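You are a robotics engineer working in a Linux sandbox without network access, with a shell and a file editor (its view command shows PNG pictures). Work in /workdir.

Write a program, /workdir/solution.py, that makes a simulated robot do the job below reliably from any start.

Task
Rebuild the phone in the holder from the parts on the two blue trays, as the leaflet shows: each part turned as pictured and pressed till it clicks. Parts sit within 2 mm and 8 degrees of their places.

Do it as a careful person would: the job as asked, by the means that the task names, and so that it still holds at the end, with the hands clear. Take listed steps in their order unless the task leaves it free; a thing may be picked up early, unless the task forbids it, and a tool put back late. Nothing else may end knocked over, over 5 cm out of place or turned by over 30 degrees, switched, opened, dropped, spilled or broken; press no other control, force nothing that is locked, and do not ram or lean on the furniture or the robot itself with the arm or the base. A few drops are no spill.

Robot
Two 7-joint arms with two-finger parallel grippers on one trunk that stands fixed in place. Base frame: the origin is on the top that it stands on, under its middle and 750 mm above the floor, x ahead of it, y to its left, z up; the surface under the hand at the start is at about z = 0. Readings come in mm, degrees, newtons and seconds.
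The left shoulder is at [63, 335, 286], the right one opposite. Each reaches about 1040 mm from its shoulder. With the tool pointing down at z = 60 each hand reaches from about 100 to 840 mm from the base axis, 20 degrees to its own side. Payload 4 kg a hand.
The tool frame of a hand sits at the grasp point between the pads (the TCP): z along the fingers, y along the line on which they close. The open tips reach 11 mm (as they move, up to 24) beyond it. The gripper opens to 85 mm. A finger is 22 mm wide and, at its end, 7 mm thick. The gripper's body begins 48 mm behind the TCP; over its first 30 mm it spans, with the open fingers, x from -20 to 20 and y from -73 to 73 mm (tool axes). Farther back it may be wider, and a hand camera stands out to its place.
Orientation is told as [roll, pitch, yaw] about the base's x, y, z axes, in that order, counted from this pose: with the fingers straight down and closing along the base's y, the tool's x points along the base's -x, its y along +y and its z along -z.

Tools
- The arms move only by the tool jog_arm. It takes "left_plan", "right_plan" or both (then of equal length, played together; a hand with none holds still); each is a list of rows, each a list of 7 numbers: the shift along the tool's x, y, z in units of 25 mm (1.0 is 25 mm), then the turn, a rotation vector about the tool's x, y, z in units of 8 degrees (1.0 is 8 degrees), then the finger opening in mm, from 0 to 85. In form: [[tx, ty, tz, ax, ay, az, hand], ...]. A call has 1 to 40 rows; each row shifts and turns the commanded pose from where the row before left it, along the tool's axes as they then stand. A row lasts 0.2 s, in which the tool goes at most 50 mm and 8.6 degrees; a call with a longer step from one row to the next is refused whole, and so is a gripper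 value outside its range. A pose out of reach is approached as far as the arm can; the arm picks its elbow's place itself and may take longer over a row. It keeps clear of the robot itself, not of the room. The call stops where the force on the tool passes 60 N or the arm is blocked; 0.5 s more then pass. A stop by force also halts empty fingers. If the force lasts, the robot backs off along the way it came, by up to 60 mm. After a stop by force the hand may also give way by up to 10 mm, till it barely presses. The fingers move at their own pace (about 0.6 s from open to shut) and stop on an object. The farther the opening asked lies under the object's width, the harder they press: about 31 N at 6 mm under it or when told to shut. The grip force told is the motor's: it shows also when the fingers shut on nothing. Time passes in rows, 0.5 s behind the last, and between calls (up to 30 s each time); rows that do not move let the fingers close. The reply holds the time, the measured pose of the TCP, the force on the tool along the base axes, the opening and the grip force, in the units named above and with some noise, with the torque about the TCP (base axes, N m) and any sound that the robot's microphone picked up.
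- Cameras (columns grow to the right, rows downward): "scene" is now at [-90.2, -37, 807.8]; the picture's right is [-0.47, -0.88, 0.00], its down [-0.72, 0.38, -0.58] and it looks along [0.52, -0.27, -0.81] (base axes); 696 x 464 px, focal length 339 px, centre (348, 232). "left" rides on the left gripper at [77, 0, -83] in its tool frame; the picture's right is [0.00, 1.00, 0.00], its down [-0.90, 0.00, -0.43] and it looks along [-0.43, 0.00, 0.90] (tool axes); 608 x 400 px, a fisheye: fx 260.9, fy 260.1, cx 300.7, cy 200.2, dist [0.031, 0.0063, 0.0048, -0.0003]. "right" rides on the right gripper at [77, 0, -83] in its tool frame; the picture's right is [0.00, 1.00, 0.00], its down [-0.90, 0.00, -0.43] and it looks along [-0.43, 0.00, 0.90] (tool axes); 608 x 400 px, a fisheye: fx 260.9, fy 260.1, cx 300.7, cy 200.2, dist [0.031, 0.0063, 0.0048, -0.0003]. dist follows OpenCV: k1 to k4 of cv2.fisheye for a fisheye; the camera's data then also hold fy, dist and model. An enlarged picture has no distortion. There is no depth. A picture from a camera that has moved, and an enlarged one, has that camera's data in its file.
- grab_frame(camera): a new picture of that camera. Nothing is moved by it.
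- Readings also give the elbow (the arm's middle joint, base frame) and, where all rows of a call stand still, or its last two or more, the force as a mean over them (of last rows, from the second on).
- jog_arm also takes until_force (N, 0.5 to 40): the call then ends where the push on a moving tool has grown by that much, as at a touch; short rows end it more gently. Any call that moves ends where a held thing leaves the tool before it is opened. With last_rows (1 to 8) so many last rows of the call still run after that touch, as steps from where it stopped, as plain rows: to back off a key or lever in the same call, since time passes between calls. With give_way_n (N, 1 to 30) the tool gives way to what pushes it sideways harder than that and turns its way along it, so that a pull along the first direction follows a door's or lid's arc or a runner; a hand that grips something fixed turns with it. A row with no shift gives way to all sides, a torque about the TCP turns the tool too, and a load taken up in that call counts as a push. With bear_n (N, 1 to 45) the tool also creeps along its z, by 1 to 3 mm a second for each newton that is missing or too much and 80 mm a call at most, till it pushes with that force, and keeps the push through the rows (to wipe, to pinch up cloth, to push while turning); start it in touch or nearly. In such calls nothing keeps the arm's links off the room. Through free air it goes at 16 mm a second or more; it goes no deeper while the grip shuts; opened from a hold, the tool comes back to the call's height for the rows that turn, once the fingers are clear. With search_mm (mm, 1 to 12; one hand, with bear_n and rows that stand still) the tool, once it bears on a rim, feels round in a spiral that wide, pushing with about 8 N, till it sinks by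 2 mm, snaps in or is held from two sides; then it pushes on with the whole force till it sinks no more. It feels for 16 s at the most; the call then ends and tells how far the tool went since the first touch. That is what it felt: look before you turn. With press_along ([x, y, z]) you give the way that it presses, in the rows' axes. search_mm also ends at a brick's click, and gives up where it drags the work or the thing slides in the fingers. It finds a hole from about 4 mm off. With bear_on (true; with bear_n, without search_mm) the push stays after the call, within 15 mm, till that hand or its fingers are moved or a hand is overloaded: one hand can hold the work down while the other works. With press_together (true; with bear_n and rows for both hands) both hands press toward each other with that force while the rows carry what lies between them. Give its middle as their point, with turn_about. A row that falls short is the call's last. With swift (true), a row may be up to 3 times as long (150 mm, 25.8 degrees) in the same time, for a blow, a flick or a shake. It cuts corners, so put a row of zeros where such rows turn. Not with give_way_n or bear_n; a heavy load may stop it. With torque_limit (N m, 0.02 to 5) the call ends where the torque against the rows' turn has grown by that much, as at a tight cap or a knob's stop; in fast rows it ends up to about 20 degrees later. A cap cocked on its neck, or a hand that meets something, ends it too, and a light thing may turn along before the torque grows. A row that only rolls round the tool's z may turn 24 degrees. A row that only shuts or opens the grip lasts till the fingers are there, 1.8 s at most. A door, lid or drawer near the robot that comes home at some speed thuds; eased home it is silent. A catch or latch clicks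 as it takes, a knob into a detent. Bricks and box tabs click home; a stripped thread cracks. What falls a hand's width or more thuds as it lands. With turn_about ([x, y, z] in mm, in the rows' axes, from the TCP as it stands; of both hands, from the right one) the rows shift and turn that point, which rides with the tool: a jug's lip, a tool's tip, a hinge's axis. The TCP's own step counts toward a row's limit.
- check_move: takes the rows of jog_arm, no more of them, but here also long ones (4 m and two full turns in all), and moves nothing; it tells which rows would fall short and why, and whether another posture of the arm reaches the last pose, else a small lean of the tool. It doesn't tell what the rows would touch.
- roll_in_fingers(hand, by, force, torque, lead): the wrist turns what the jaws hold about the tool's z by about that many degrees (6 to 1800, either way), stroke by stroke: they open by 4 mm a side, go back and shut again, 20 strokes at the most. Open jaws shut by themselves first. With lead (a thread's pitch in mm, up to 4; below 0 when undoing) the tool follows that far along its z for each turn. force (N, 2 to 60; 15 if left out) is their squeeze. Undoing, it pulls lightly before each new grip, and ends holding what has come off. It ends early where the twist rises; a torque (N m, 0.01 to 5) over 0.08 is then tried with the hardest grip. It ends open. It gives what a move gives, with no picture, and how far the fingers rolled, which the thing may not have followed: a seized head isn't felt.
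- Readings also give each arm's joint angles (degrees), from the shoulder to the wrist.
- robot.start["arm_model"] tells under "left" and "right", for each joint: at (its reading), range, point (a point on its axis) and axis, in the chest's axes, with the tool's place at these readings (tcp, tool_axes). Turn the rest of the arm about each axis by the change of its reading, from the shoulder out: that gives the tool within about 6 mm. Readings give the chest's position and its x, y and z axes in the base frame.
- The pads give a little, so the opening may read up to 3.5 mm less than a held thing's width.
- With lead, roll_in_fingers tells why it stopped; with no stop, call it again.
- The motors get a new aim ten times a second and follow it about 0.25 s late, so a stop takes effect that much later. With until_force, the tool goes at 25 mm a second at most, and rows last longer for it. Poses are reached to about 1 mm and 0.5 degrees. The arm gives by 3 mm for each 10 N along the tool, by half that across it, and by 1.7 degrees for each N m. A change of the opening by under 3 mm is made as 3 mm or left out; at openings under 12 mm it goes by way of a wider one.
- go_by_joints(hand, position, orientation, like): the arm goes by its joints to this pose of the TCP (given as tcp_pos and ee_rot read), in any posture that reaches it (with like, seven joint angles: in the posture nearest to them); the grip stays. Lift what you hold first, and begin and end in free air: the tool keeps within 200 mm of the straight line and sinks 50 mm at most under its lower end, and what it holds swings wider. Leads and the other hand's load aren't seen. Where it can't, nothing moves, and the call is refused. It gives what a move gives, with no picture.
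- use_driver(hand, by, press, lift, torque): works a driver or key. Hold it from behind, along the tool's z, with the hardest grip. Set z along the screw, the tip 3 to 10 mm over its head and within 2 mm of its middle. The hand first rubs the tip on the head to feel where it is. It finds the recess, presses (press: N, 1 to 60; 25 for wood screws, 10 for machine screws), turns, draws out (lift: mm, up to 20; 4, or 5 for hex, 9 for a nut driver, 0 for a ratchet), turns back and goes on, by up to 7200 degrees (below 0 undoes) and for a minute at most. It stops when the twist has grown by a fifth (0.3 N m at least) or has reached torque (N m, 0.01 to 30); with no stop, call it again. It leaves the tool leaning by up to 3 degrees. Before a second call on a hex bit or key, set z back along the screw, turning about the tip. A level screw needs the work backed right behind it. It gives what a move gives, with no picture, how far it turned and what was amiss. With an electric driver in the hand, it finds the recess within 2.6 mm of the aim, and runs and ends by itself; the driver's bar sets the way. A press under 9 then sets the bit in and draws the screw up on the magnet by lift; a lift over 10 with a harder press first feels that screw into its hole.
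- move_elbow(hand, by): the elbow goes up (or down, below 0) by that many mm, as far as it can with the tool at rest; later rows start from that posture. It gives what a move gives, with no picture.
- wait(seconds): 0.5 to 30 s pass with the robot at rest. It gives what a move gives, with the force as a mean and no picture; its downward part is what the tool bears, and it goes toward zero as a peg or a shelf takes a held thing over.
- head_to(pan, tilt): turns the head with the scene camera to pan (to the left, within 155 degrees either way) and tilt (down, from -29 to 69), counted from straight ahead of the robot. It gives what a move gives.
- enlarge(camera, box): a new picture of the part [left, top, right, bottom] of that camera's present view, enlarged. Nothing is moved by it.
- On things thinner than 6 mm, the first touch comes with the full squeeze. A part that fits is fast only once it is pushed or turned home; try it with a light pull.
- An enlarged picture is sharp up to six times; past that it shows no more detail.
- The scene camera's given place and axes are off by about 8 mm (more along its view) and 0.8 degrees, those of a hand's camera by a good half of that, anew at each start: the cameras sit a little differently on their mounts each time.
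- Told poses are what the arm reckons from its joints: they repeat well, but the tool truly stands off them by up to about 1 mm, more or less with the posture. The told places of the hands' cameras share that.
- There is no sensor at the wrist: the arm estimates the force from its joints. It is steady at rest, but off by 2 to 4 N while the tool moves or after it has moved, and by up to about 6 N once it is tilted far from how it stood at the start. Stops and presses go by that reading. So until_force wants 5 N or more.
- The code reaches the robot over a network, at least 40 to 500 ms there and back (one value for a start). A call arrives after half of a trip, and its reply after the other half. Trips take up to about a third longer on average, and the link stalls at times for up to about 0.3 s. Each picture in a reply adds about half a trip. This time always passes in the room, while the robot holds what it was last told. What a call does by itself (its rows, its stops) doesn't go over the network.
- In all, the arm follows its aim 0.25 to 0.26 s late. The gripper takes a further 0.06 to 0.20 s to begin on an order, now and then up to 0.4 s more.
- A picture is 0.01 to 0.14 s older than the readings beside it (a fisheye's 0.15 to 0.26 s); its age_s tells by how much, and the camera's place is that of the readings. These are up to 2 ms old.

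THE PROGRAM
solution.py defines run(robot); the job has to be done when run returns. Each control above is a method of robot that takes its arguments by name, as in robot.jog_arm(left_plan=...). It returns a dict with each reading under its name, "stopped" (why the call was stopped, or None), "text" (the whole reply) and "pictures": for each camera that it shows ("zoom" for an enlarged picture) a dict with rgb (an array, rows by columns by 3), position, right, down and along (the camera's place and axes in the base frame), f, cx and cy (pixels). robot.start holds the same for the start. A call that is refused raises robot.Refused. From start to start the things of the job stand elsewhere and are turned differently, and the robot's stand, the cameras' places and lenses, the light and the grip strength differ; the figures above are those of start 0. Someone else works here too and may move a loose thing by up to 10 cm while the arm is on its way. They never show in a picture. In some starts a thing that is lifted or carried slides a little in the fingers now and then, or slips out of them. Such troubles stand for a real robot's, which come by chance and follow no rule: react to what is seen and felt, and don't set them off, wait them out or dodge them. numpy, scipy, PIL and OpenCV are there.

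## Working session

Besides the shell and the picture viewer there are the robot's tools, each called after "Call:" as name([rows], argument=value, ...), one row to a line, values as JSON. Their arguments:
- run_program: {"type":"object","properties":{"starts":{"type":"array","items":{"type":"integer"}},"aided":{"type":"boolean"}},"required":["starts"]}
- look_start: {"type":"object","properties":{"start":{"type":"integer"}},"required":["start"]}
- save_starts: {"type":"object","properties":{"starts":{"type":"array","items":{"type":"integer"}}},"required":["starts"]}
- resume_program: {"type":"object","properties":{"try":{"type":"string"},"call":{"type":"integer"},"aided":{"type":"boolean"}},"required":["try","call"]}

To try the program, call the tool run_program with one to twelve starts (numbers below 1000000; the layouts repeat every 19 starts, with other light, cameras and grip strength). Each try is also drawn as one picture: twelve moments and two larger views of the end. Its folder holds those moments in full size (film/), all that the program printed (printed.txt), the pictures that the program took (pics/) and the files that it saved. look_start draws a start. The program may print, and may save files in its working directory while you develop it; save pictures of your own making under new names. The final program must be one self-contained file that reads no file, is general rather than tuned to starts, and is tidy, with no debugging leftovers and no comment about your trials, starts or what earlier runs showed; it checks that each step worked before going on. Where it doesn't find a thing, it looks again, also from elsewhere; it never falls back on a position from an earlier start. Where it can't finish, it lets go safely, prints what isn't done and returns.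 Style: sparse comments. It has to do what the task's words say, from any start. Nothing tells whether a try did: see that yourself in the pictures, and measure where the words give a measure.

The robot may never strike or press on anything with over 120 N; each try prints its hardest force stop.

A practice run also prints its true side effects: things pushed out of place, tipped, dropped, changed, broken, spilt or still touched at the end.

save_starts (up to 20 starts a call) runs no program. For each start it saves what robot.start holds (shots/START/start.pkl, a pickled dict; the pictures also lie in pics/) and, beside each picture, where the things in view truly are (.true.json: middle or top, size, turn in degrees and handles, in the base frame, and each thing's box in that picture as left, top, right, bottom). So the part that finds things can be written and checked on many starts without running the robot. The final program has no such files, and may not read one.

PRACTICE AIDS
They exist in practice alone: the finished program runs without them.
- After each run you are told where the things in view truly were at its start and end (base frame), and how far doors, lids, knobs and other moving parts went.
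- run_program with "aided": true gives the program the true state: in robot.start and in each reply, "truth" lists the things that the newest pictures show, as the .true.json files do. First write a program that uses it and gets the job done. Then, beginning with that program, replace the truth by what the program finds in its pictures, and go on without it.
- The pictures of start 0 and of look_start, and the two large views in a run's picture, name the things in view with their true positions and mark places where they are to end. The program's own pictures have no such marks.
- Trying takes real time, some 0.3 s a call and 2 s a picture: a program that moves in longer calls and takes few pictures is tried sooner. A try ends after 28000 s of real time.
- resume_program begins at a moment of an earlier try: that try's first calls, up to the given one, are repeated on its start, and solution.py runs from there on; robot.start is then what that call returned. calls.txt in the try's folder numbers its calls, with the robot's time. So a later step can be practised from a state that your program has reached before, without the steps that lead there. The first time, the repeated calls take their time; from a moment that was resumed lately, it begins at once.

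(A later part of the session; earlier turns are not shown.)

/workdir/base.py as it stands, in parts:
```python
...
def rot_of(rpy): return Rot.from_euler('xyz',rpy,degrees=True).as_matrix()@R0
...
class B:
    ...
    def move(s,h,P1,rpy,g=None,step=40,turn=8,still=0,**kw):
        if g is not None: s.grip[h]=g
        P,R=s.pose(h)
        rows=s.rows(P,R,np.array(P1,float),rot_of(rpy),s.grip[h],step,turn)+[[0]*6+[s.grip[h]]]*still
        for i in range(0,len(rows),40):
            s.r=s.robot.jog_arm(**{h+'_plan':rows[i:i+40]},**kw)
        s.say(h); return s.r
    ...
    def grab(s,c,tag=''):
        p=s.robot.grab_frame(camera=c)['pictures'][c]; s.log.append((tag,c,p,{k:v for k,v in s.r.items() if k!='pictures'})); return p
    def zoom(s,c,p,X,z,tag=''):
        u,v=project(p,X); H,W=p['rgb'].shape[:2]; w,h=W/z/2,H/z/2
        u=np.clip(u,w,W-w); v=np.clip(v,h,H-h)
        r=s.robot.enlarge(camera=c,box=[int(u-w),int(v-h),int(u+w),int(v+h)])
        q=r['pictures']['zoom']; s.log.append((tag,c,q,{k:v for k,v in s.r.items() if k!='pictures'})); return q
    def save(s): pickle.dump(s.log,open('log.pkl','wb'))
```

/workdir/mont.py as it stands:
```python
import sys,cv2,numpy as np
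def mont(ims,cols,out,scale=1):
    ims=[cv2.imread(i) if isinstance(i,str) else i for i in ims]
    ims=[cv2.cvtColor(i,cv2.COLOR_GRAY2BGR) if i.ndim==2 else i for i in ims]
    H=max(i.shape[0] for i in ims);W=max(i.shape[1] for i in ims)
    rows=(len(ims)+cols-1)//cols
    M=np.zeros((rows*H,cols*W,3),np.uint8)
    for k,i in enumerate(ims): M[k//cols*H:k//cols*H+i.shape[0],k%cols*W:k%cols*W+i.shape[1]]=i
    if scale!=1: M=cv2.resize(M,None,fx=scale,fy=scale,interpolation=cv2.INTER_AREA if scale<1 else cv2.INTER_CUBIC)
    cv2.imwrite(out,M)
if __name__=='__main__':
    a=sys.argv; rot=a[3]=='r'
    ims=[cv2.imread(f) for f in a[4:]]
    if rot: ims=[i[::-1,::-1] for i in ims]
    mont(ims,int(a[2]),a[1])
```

View /workdir/tmp/a.png

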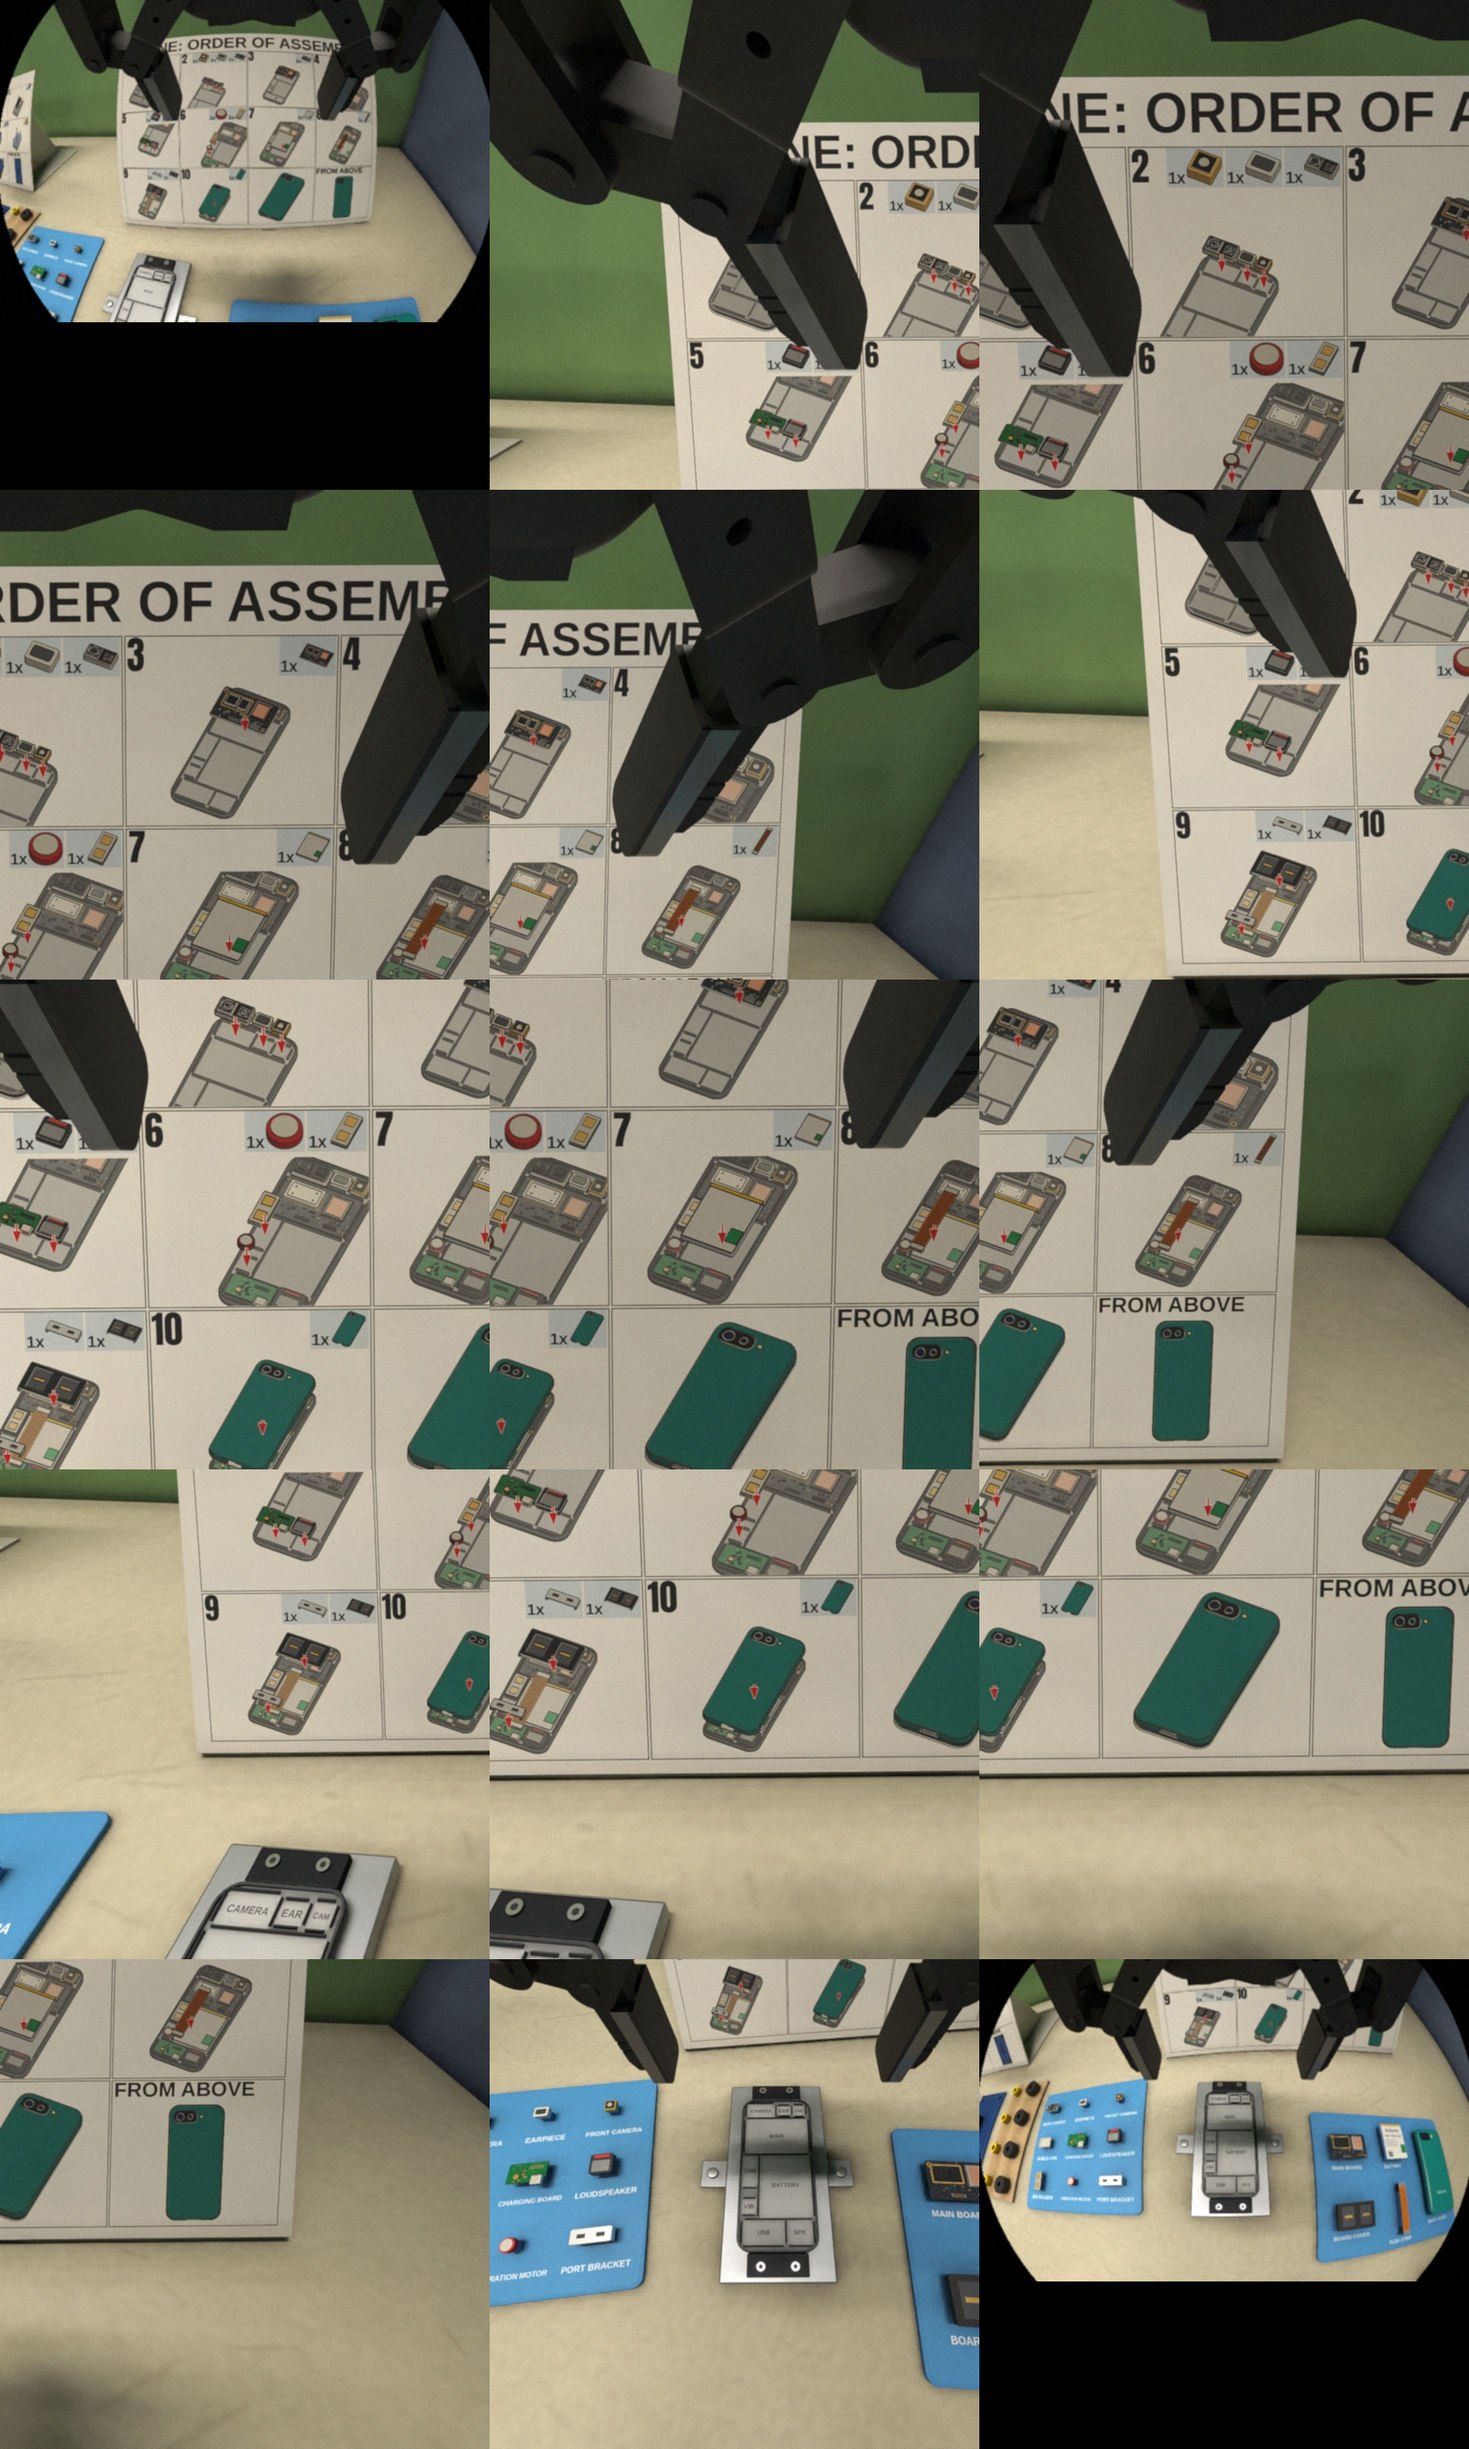

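```bash
cd /workdir; python3 -c "
import pickle,numpy as np
L=pickle.load(open('runs/004_start11/log.pkl','rb'))
for t,c,p,r in L[:3]+L[-2:]: print({k:(v if k!='rgb' else v.shape) for k,v in p.items()})
"
cat > exp.py <<'EOF'
PARTS={'rear camera':[345,220,16],'earpiece':[352,158,15],'front camera':[358,98,16],'main board':[287,-196,15],'shield can':[289,214,14],'charging board':[294,152,16],'loudspeaker':[302,92,16],'sim reader':[234,208,15],'vibration motor':[240,146,15],'slim battery':[289,-273,16],'flex strip':[199,-268,15],'board cover':[203,-191,15],'port bracket':[247,86,15],'teal back cover':[241,-352,16]}
def run(robot):
    b=B(robot)
    b.move('left',[400,480,283],[0,0,0])
    b.move('right',[330,-221,252],[0,0,0])
    c=np.array([548,-155,133.]); ex=np.array([np.cos(np.radians(-85)),np.sin(np.radians(-85)),0]); ey=np.array([-ex[1],ex[0],0])
    n=ey*np.cos(np.radians(20))-np.array([0,0,1])*np.sin(np.radians(20))
    up=ey*np.sin(np.radians(20))+np.array([0,0,1])*np.cos(np.radians(20))
    o=c-ey*96.5; o[2]=0
    for j,h in enumerate((205,128,50)):
        for i in (-1.5,-.5,.5,1.5):
            X=o+up*h+ex*i*100
            R=rot_of([0,-25,5])
            d=R@np.array([-.43,0,.9])
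            P=X-d*230-R@np.array([77,0,-83])
            b.move('right',P,[0,-25,5],still=1)
            p=b.grab('right','leaf')
            b.zoom('right',p,X,4.5,'leaf')
    b.save()
EOF
cat base.py exp.py > solution.py
```

```text
{'position': array([ 262.7, -178.4,  269.3]), 'right': array([-0.0826,  0.9966, -0.0016]), 'down': array([0.5692, 0.0486, 0.8207]), 'along': array([ 0.818 ,  0.0669, -0.5714]), 'f': 260.9, 'cx': 300.7, 'cy': 200.2, 'fy': 260.1, 'dist': array([ 0.031 ,  0.0063,  0.0048, -0.0003]), 'model': 'fisheye', 'age_s': 0.202, 'rgb': (400, 608, 3)}
{'position': array([ 262.6, -178.5,  269.2]), 'right': array([-8.290e-02,  9.966e-01, -8.000e-04]), 'down': array([0.5694, 0.048 , 0.8206]), 'along': array([ 0.8179,  0.0676, -0.5715]), 'f': 635.3, 'cx': -69.5, 'cy': 21.5, 'age_s': 0.195, 'rgb': (608, 608, 3)}
{'position': array([ 262.6, -178.5,  269.1]), 'right': array([-8.280e-02,  9.966e-01, -5.000e-04]), 'down': array([0.5696, 0.0477, 0.8205]), 'along': array([ 0.8177,  0.0677, -0.5716]), 'f': 769.5, 'cx': 154.4, 'cy': -14.3, 'age_s': 0.189, 'rgb': (608, 608, 3)}
{'position': array([223.4, -48.7, 233.5]), 'right': array([2.0e-04, 1.0e+00, 2.9e-03]), 'down': array([ 0.9038, -0.0014,  0.4278]), 'along': array([ 0.4278,  0.0026, -0.9038]), 'f': 260.9, 'cx': 300.7, 'cy': 200.2, 'fy': 260.1, 'dist': array([ 0.031 ,  0.0063,  0.0048, -0.0003]), 'model': 'fisheye', 'age_s': 0.199, 'rgb': (400, 608, 3)}
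{'position': array([223.1, -48.4, 233.5]), 'right': array([-2.0e-04,  1.0e+00,  2.8e-03]), 'down': array([ 0.9038, -0.001 ,  0.4279]), 'along': array([ 0.4279,  0.0027, -0.9038]), 'f': 358.9, 'cx': 255.4, 'cy': 381.6, 'age_s': 0.183, 'rgb': (608, 608, 3)}
```

Call:
run_program(starts=[11])

```text
start 11: the program ran to its end; ended at 33 s after 38 calls; force stops 0; side effects: none; picture: runs/005_start11/film.png
truly, at the start (base frame, mm): rear camera middle [345.0, 220.0, 16.0], turned -84.0 degrees; earpiece middle [352.0, 158.0, 15.0], turned -84.0 degrees; front camera middle [358.0, 98.0, 16.0], turned -84.0 degrees; main board middle [287.0, -196.0, 15.0], turned -93.0 degrees; shield can middle [289.0, 214.0, 14.0], turned -84.0 degrees; charging board middle [294.0, 152.0, 16.0], turned -84.0 degrees; loudspeaker middle [302.0, 92.0, 16.0], turned -84.0 degrees; sim reader middle [234.0, 208.0, 15.0], turned -84.0 degrees; vibration motor middle [240.0, 146.0, 15.0], turned -84.0 degrees; slim battery middle [289.0, -273.0, 16.0], turned -93.0 degrees; flex strip middle [199.0, -268.0, 15.0], turned -93.0 degrees; board cover middle [203.0, -191.0, 15.0], turned -93.0 degrees; port bracket middle [247.0, 86.0, 15.0], turned -84.0 degrees; teal back cover middle [241.0, -352.0, 16.0], turned -93.0 degrees; phone leaflet middle [548.0, -155.0, 133.0], turned -85.0 degrees; thumb nut middle [386.0, 296.0, 14.0], turned -90.0 degrees
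truly, at the end (base frame, mm): rear camera middle [345.0, 220.0, 16.0], turned -84.0 degrees; earpiece middle [352.0, 158.0, 15.0], turned -84.0 degrees; front camera middle [358.0, 98.0, 16.0], turned -84.0 degrees; main board middle [287.0, -196.0, 15.0], turned -93.0 degrees; shield can middle [289.0, 214.0, 14.0], turned -84.0 degrees; charging board middle [294.0, 152.0, 16.0], turned -84.0 degrees; loudspeaker middle [302.0, 92.0, 16.0], turned -84.0 degrees; sim reader middle [234.0, 208.0, 15.0], turned -84.0 degrees; vibration motor middle [240.0, 146.0, 15.0], turned -84.0 degrees; slim battery middle [289.0, -273.0, 16.0], turned -93.0 degrees; flex strip middle [199.0, -268.0, 15.0], turned -93.0 degrees; board cover middle [203.0, -191.0, 15.0], turned -93.0 degrees; port bracket middle [247.0, 86.0, 15.0], turned -84.0 degrees; teal back cover middle [241.0, -352.0, 16.0], turned -93.0 degrees; phone leaflet middle [548.0, -155.0, 133.0], turned -85.0 degrees; large blue kitting tray middle [241.0, -273.0, 9.0], turned -93.0 degrees
2.0 left [400.0, 479.8, 283.5] [-0.2, -0.3, 0.1] F [0.7, -1.4, -0.9] w 85.0 0.1 None []
3.9 right [329.4, -221.3, 251.9] [0.0, -0.1, 0.0] F [-0.7, 0.5, 1.6] w 85.0 0.0 None []
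6.1 right [437.6, -13.7, 295.4] [0.1, -24.9, 4.9] F [-1.7, -0.5, -0.1] w 85.0 0.0 None []
8.1 right [445.4, -114.7, 296.1] [0.2, -24.9, 4.9] F [-0.6, -1.4, -2.6] w 85.0 0.0 None []
10.3 right [453.8, -212.9, 296.5] [0.0, -24.9, 5.0] F [0.7, -0.6, 0.1] w 85.0 0.0 None []
13.4 right [463.3, -313.1, 296.4] [-0.2, -25.3, 5.0] F [-0.7, 1.1, -0.6] w 85.0 0.0 None []
16.5 right [409.4, -16.7, 222.7] [-0.3, -24.9, 5.4] F [-0.2, 0.6, 0.1] w 85.0 0.1 None []
18.6 right [418.9, -116.0, 223.2] [0.2, -25.2, 4.8] F [-1.5, 0.3, 0.0] w 85.0 0.1 None []
20.5 right [427.3, -216.0, 223.4] [0.2, -24.8, 4.6] F [-1.7, 0.7, -0.8] w 85.0 0.1 None []
22.6 right [437.9, -315.7, 224.0] [-0.5, -25.0, 5.5] F [-2.1, 0.2, -0.1] w 85.0 0.1 None []
25.7 right [383.6, -18.0, 150.5] [0.2, -25.0, 4.7] F [0.2, -0.9, 0.1] w 85.0 0.1 None []
27.9 right [392.5, -118.0, 150.8] [0.0, -24.9, 5.0] F [-1.0, -0.1, -0.7] w 85.0 0.0 None []
29.9 right [401.9, -218.9, 150.1] [0.1, -25.0, 5.0] F [0.5, 1.0, 0.1] w 85.0 0.1 None []
31.9 right [409.9, -316.7, 149.8] [0.1, -24.9, 5.0] F [-2.0, -0.7, 0.5] w 85.0 0.1 None []
```

```bash
cd /workdir/runs/005_start11/pics; f=(0*_zoom.png); python3 ../../../mont.py /workdir/tmp/a.png 2 r ${f[@]:0:4};  python3 ../../../mont.py /workdir/tmp/b.png 2 r ${f[@]:4:4};  python3 ../../../mont.py /workdir/tmp/c.png 2 r ${f[@]:8:4}
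```

```text
(no output)
```

View /workdir/tmp/a.png

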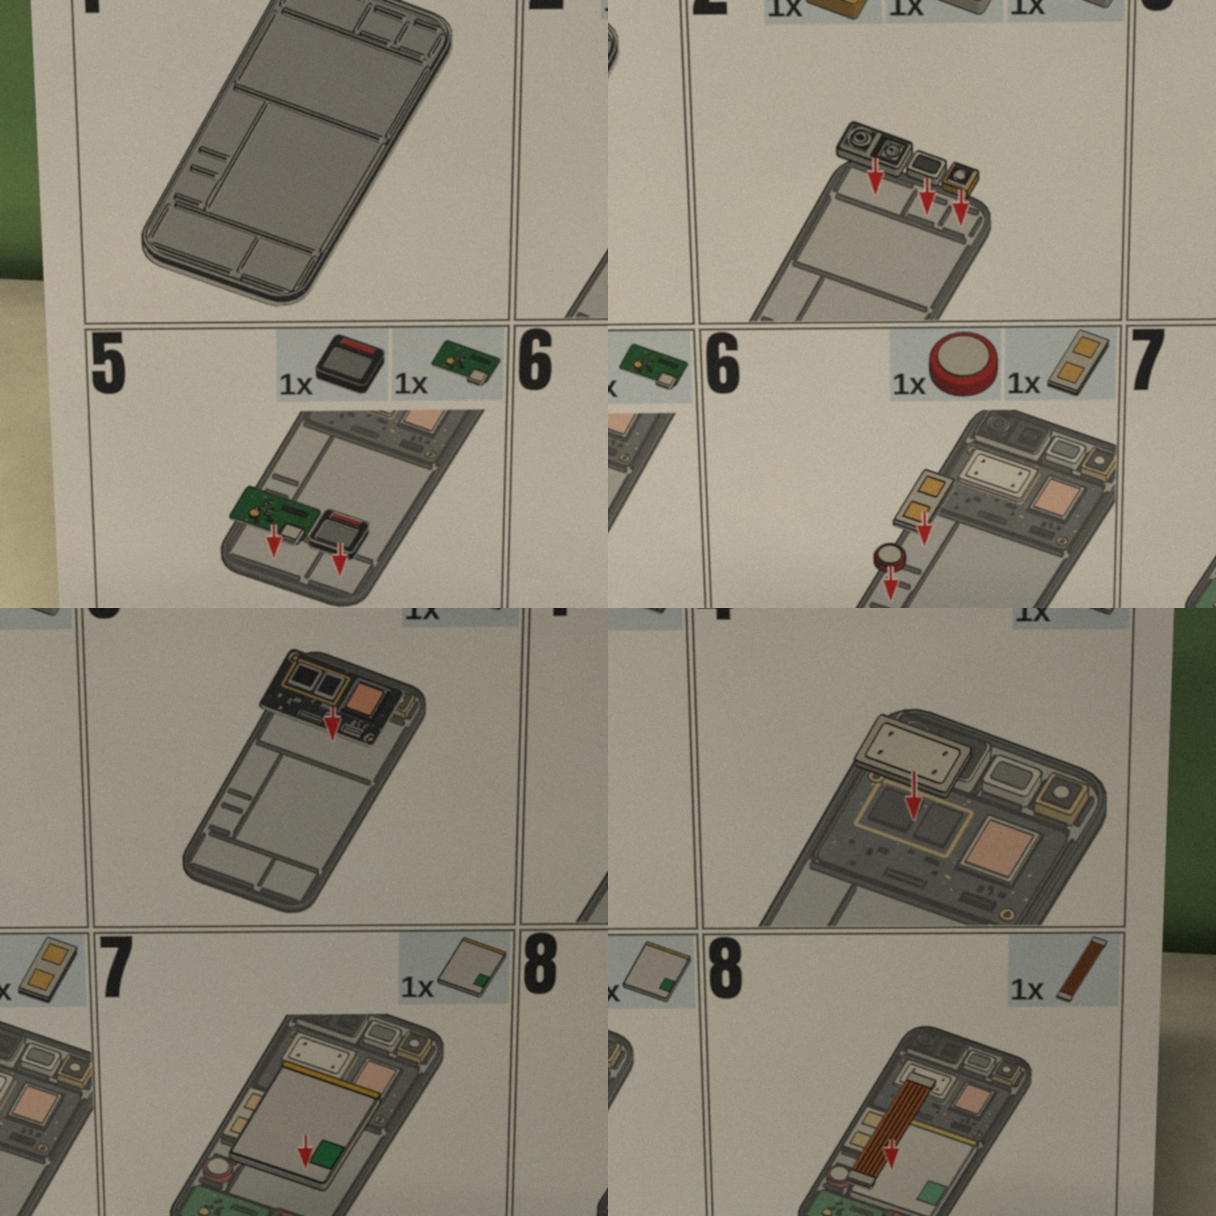

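View /workdir/tmp/b.png

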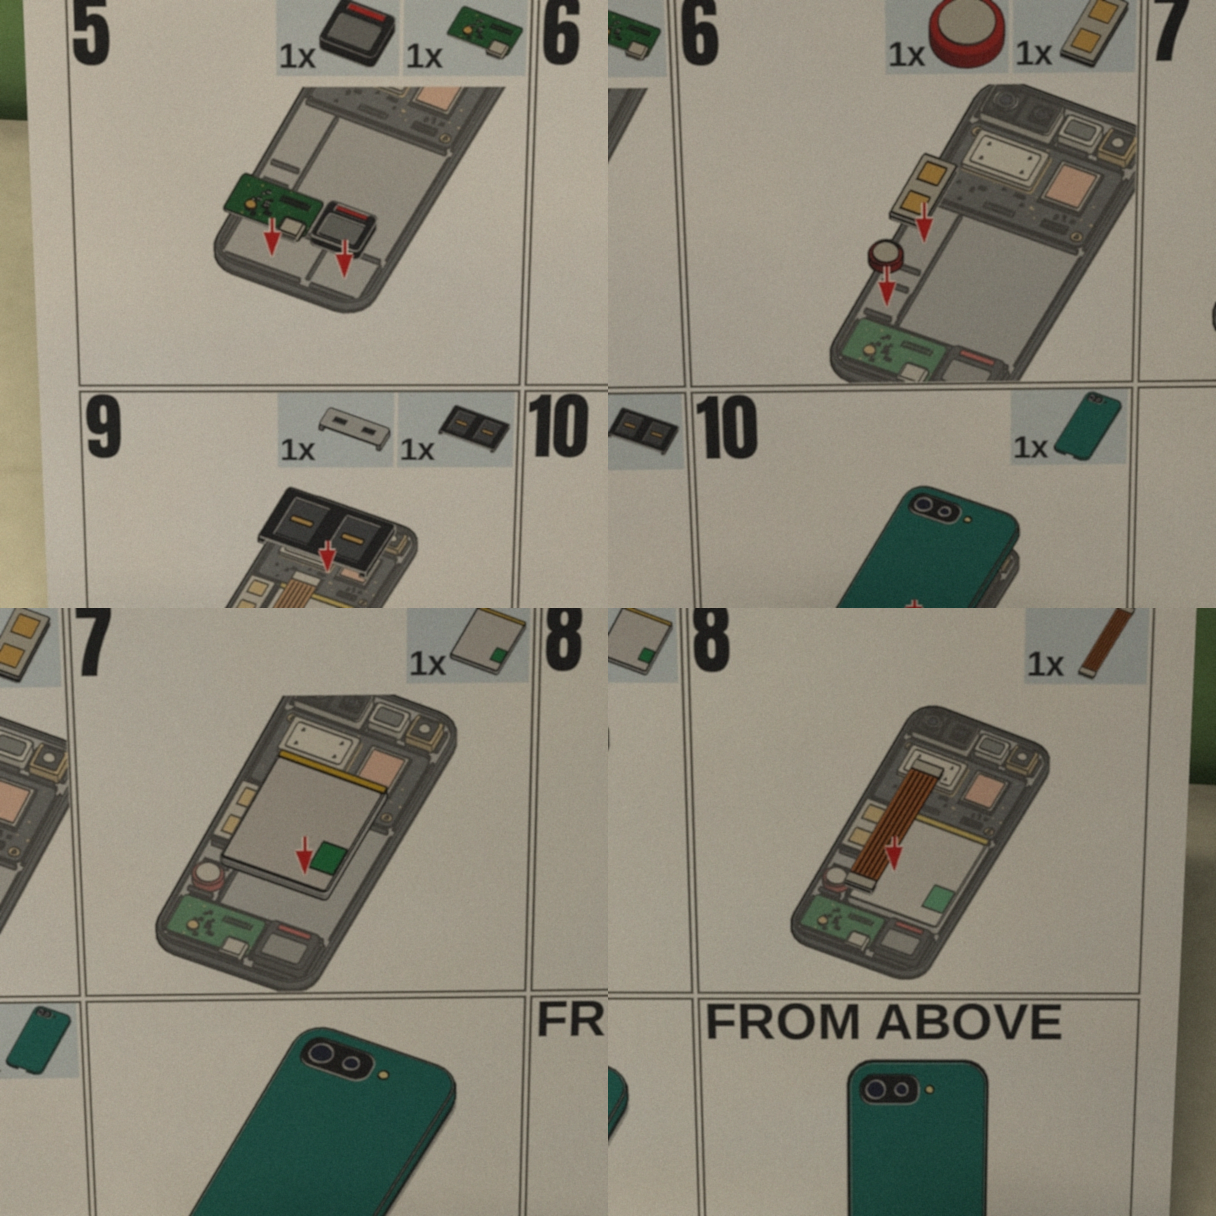

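View /workdir/tmp/c.png

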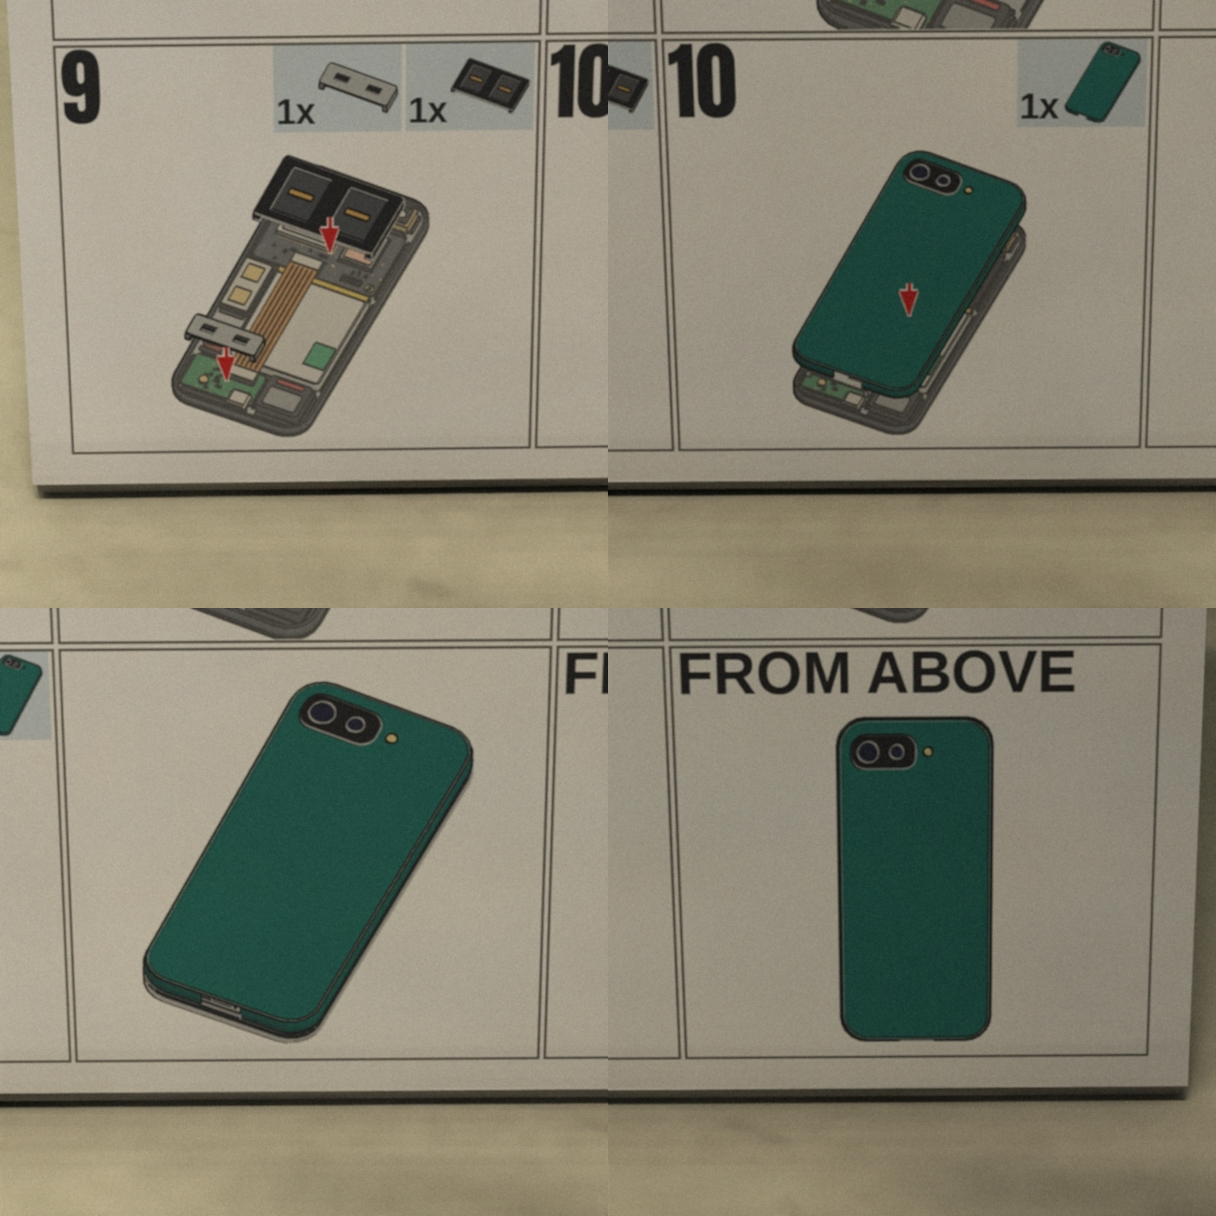

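```bash
cd /workdir; cat > exp.py <<'EOF'
PARTS={'rear camera':[345,220,16],'earpiece':[352,158,15],'front camera':[358,98,16],'shield can':[289,214,14],'charging board':[294,152,16],'loudspeaker':[302,92,16],'sim reader':[234,208,15],'vibration motor':[240,146,15],'port bracket':[247,86,15],'main board':[287,-196,15],'slim battery':[289,-273,16],'flex strip':[199,-268,15],'board cover':[203,-191,15],'teal back cover':[241,-352,16]}
def view(b,X,rpy,dist,z,tag):
    R=rot_of(rpy); X=np.array(X,float)
    d=R@np.array([-.43,0,.9])
    P=X-d*dist-R@np.array([77,0,-83])
    b.move('right',P,rpy,still=1)
    p=b.grab('right',tag) if not hasattr(b,'p') else None
    if p: b.p=p
    H,W=400,608; w=W/z/2; h=w
    r=b.robot.enlarge(camera='right',box=[int(300-w),int(200-h),int(300+w),int(200+h)])
    b.log.append((tag,'right',r['pictures']['zoom'],{k:v for k,v in b.r.items() if k!='pictures'}))
def run(robot):
    b=B(robot)
    b.move('left',[400,480,283],[0,0,0])
    b.move('right',[300,-221,252],[0,0,0])
    for y in (340,300,260,220):
        view(b,[y,-37,20],[0,25,0],160,6,'frame')
    view(b,[290,-37,20],[0,25,0],200,2.5,'frame')
    for n,X in PARTS.items():
        view(b,X,[0,25,0],150,6 if 'cover' not in n else 3.5,n)
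    for n,X in list(PARTS.items())[::-1]:
        view(b,X,[0,-20,0],190,6 if 'cover' not in n else 4,n)
    for y in (330,290,250):
        view(b,[y,-37,20],[0,-20,0],200,6,'frame')
    b.save()
EOF
cat base.py exp.py > solution.py
```

```text
(no output)
```

Call:
run_program(starts=[11])

```text
start 11: the program ran to its end; ended at 68 s after 75 calls; force stops 0; side effects: none; picture: runs/006_start11/film.png
truly, at the start (base frame, mm): rear camera middle [345.0, 220.0, 16.0], turned -84.0 degrees; earpiece middle [352.0, 158.0, 15.0], turned -84.0 degrees; front camera middle [358.0, 98.0, 16.0], turned -84.0 degrees; main board middle [287.0, -196.0, 15.0], turned -93.0 degrees; shield can middle [289.0, 214.0, 14.0], turned -84.0 degrees; charging board middle [294.0, 152.0, 16.0], turned -84.0 degrees; loudspeaker middle [302.0, 92.0, 16.0], turned -84.0 degrees; sim reader middle [234.0, 208.0, 15.0], turned -84.0 degrees; vibration motor middle [240.0, 146.0, 15.0], turned -84.0 degrees; slim battery middle [289.0, -273.0, 16.0], turned -93.0 degrees; flex strip middle [199.0, -268.0, 15.0], turned -93.0 degrees; board cover middle [203.0, -191.0, 15.0], turned -93.0 degrees; port bracket middle [247.0, 86.0, 15.0], turned -84.0 degrees; teal back cover middle [241.0, -352.0, 16.0], turned -93.0 degrees; phone leaflet middle [548.0, -155.0, 133.0], turned -85.0 degrees; thumb nut middle [386.0, 296.0, 14.0], turned -90.0 degrees
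truly, at the end (base frame, mm): rear camera middle [345.0, 220.0, 16.0], turned -84.0 degrees; earpiece middle [352.0, 158.0, 15.0], turned -84.0 degrees; front camera middle [358.0, 98.0, 16.0], turned -84.0 degrees; main board middle [287.0, -196.0, 15.0], turned -93.0 degrees; shield can middle [289.0, 214.0, 14.0], turned -84.0 degrees; charging board middle [294.0, 152.0, 16.0], turned -84.0 degrees; loudspeaker middle [302.0, 92.0, 16.0], turned -84.0 degrees; sim reader middle [234.0, 208.0, 15.0], turned -84.0 degrees; vibration motor middle [240.0, 146.0, 15.0], turned -84.0 degrees; slim battery middle [289.0, -273.0, 16.0], turned -93.0 degrees; flex strip middle [199.0, -268.0, 15.0], turned -93.0 degrees; board cover middle [203.0, -191.0, 15.0], turned -93.0 degrees; port bracket middle [247.0, 86.0, 15.0], turned -84.0 degrees; teal back cover middle [241.0, -352.0, 16.0], turned -93.0 degrees; small blue kitting tray middle [294.0, 152.0, 8.0], turned -84.0 degrees; large blue kitting tray middle [241.0, -273.0, 9.0], turned -93.0 degrees
far: 3', 'stopped in row 1 (right hand): the arm was blocked (upper arm on something outside); the commanded pose is now the measured one']
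52.2 right [246.7, -356.9, 85.7] [-3.7, 4.2, 0.6] F [-1.2, 0.2, 0.7] w 85.0 0.1 stopped in row 1 (right hand): the arm was blocked (upper arm on something outside); the commanded pose is now the measured one ['the right upper arm leant on something, up to 55 N', 'hardest press of base, trunk or arm so far: 52 N', 'stops so far: 4', 'stopped in row 1 (right hand): the arm was blocked (upper arm on something outside); the commanded pose is now the measured one']
53.5 right [246.3, -358.1, 87.5] [-5.1, 4.1, 1.1] F [-0.3, 1.2, 1.4] w 85.0 0.0 stopped in row 1 (right hand): the arm was blocked (upper arm on something outside); the commanded pose is now the measured one ['the right upper arm leant on something, up to 146 N', 'hardest press of base, trunk or arm so far: 141 N', 'stops so far: 5', 'stopped in row 1 (right hand): the arm was blocked (upper arm on something outside); the commanded pose is now the measured one']
55.5 right [249.1, -350.5, 92.8] [-6.8, 2.9, 1.2] F [-0.4, 1.0, -0.6] w 85.0 0.0 stopped in row 1 (right hand): the arm was blocked (upper arm on something outside); the commanded pose is now the measured one ['the right upper arm leant on something, up to 62 N', 'hardest press of base, trunk or arm so far: 141 N', 'stops so far: 6', 'stopped in row 1 (right hand): the arm was blocked (upper arm on something outside); the commanded pose is now the measured one']
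59.2 right [323.3, 98.1, 96.8] [0.1, -20.1, -0.1] F [-1.0, -1.0, -0.6] w 85.0 0.1 None ['hardest press of base, trunk or arm so far: 141 N', 'stops so far: 6']
60.7 right [317.4, 157.8, 95.6] [-0.3, -19.8, 0.0] F [-1.9, -0.3, -0.4] w 85.0 0.1 None ['hardest press of base, trunk or arm so far: 141 N', 'stops so far: 6']
62.4 right [309.7, 220.3, 97.5] [0.2, -20.3, 0.0] F [-0.8, -0.2, -0.2] w 85.0 0.1 None ['hardest press of base, trunk or arm so far: 141 N', 'stops so far: 6']
64.9 right [289.7, -37.7, 108.7] [0.1, -19.9, 0.0] F [-1.9, 0.0, 0.4] w 85.0 0.2 None ['hardest press of base, trunk or arm so far: 141 N', 'stops so far: 6']
66.5 right [248.5, -36.6, 108.1] [0.0, -19.9, 0.1] F [-0.4, -0.3, -1.3] w 85.0 0.0 None ['hardest press of base, trunk or arm so far: 141 N', 'stops so far: 6']
68.0 right [208.5, -37.5, 108.0] [0.1, -19.9, 0.1] F [-0.4, 0.1, -0.3] w 85.0 0.1 None ['hardest press of base, trunk or arm so far: 141 N', 'stops so far: 6']
```

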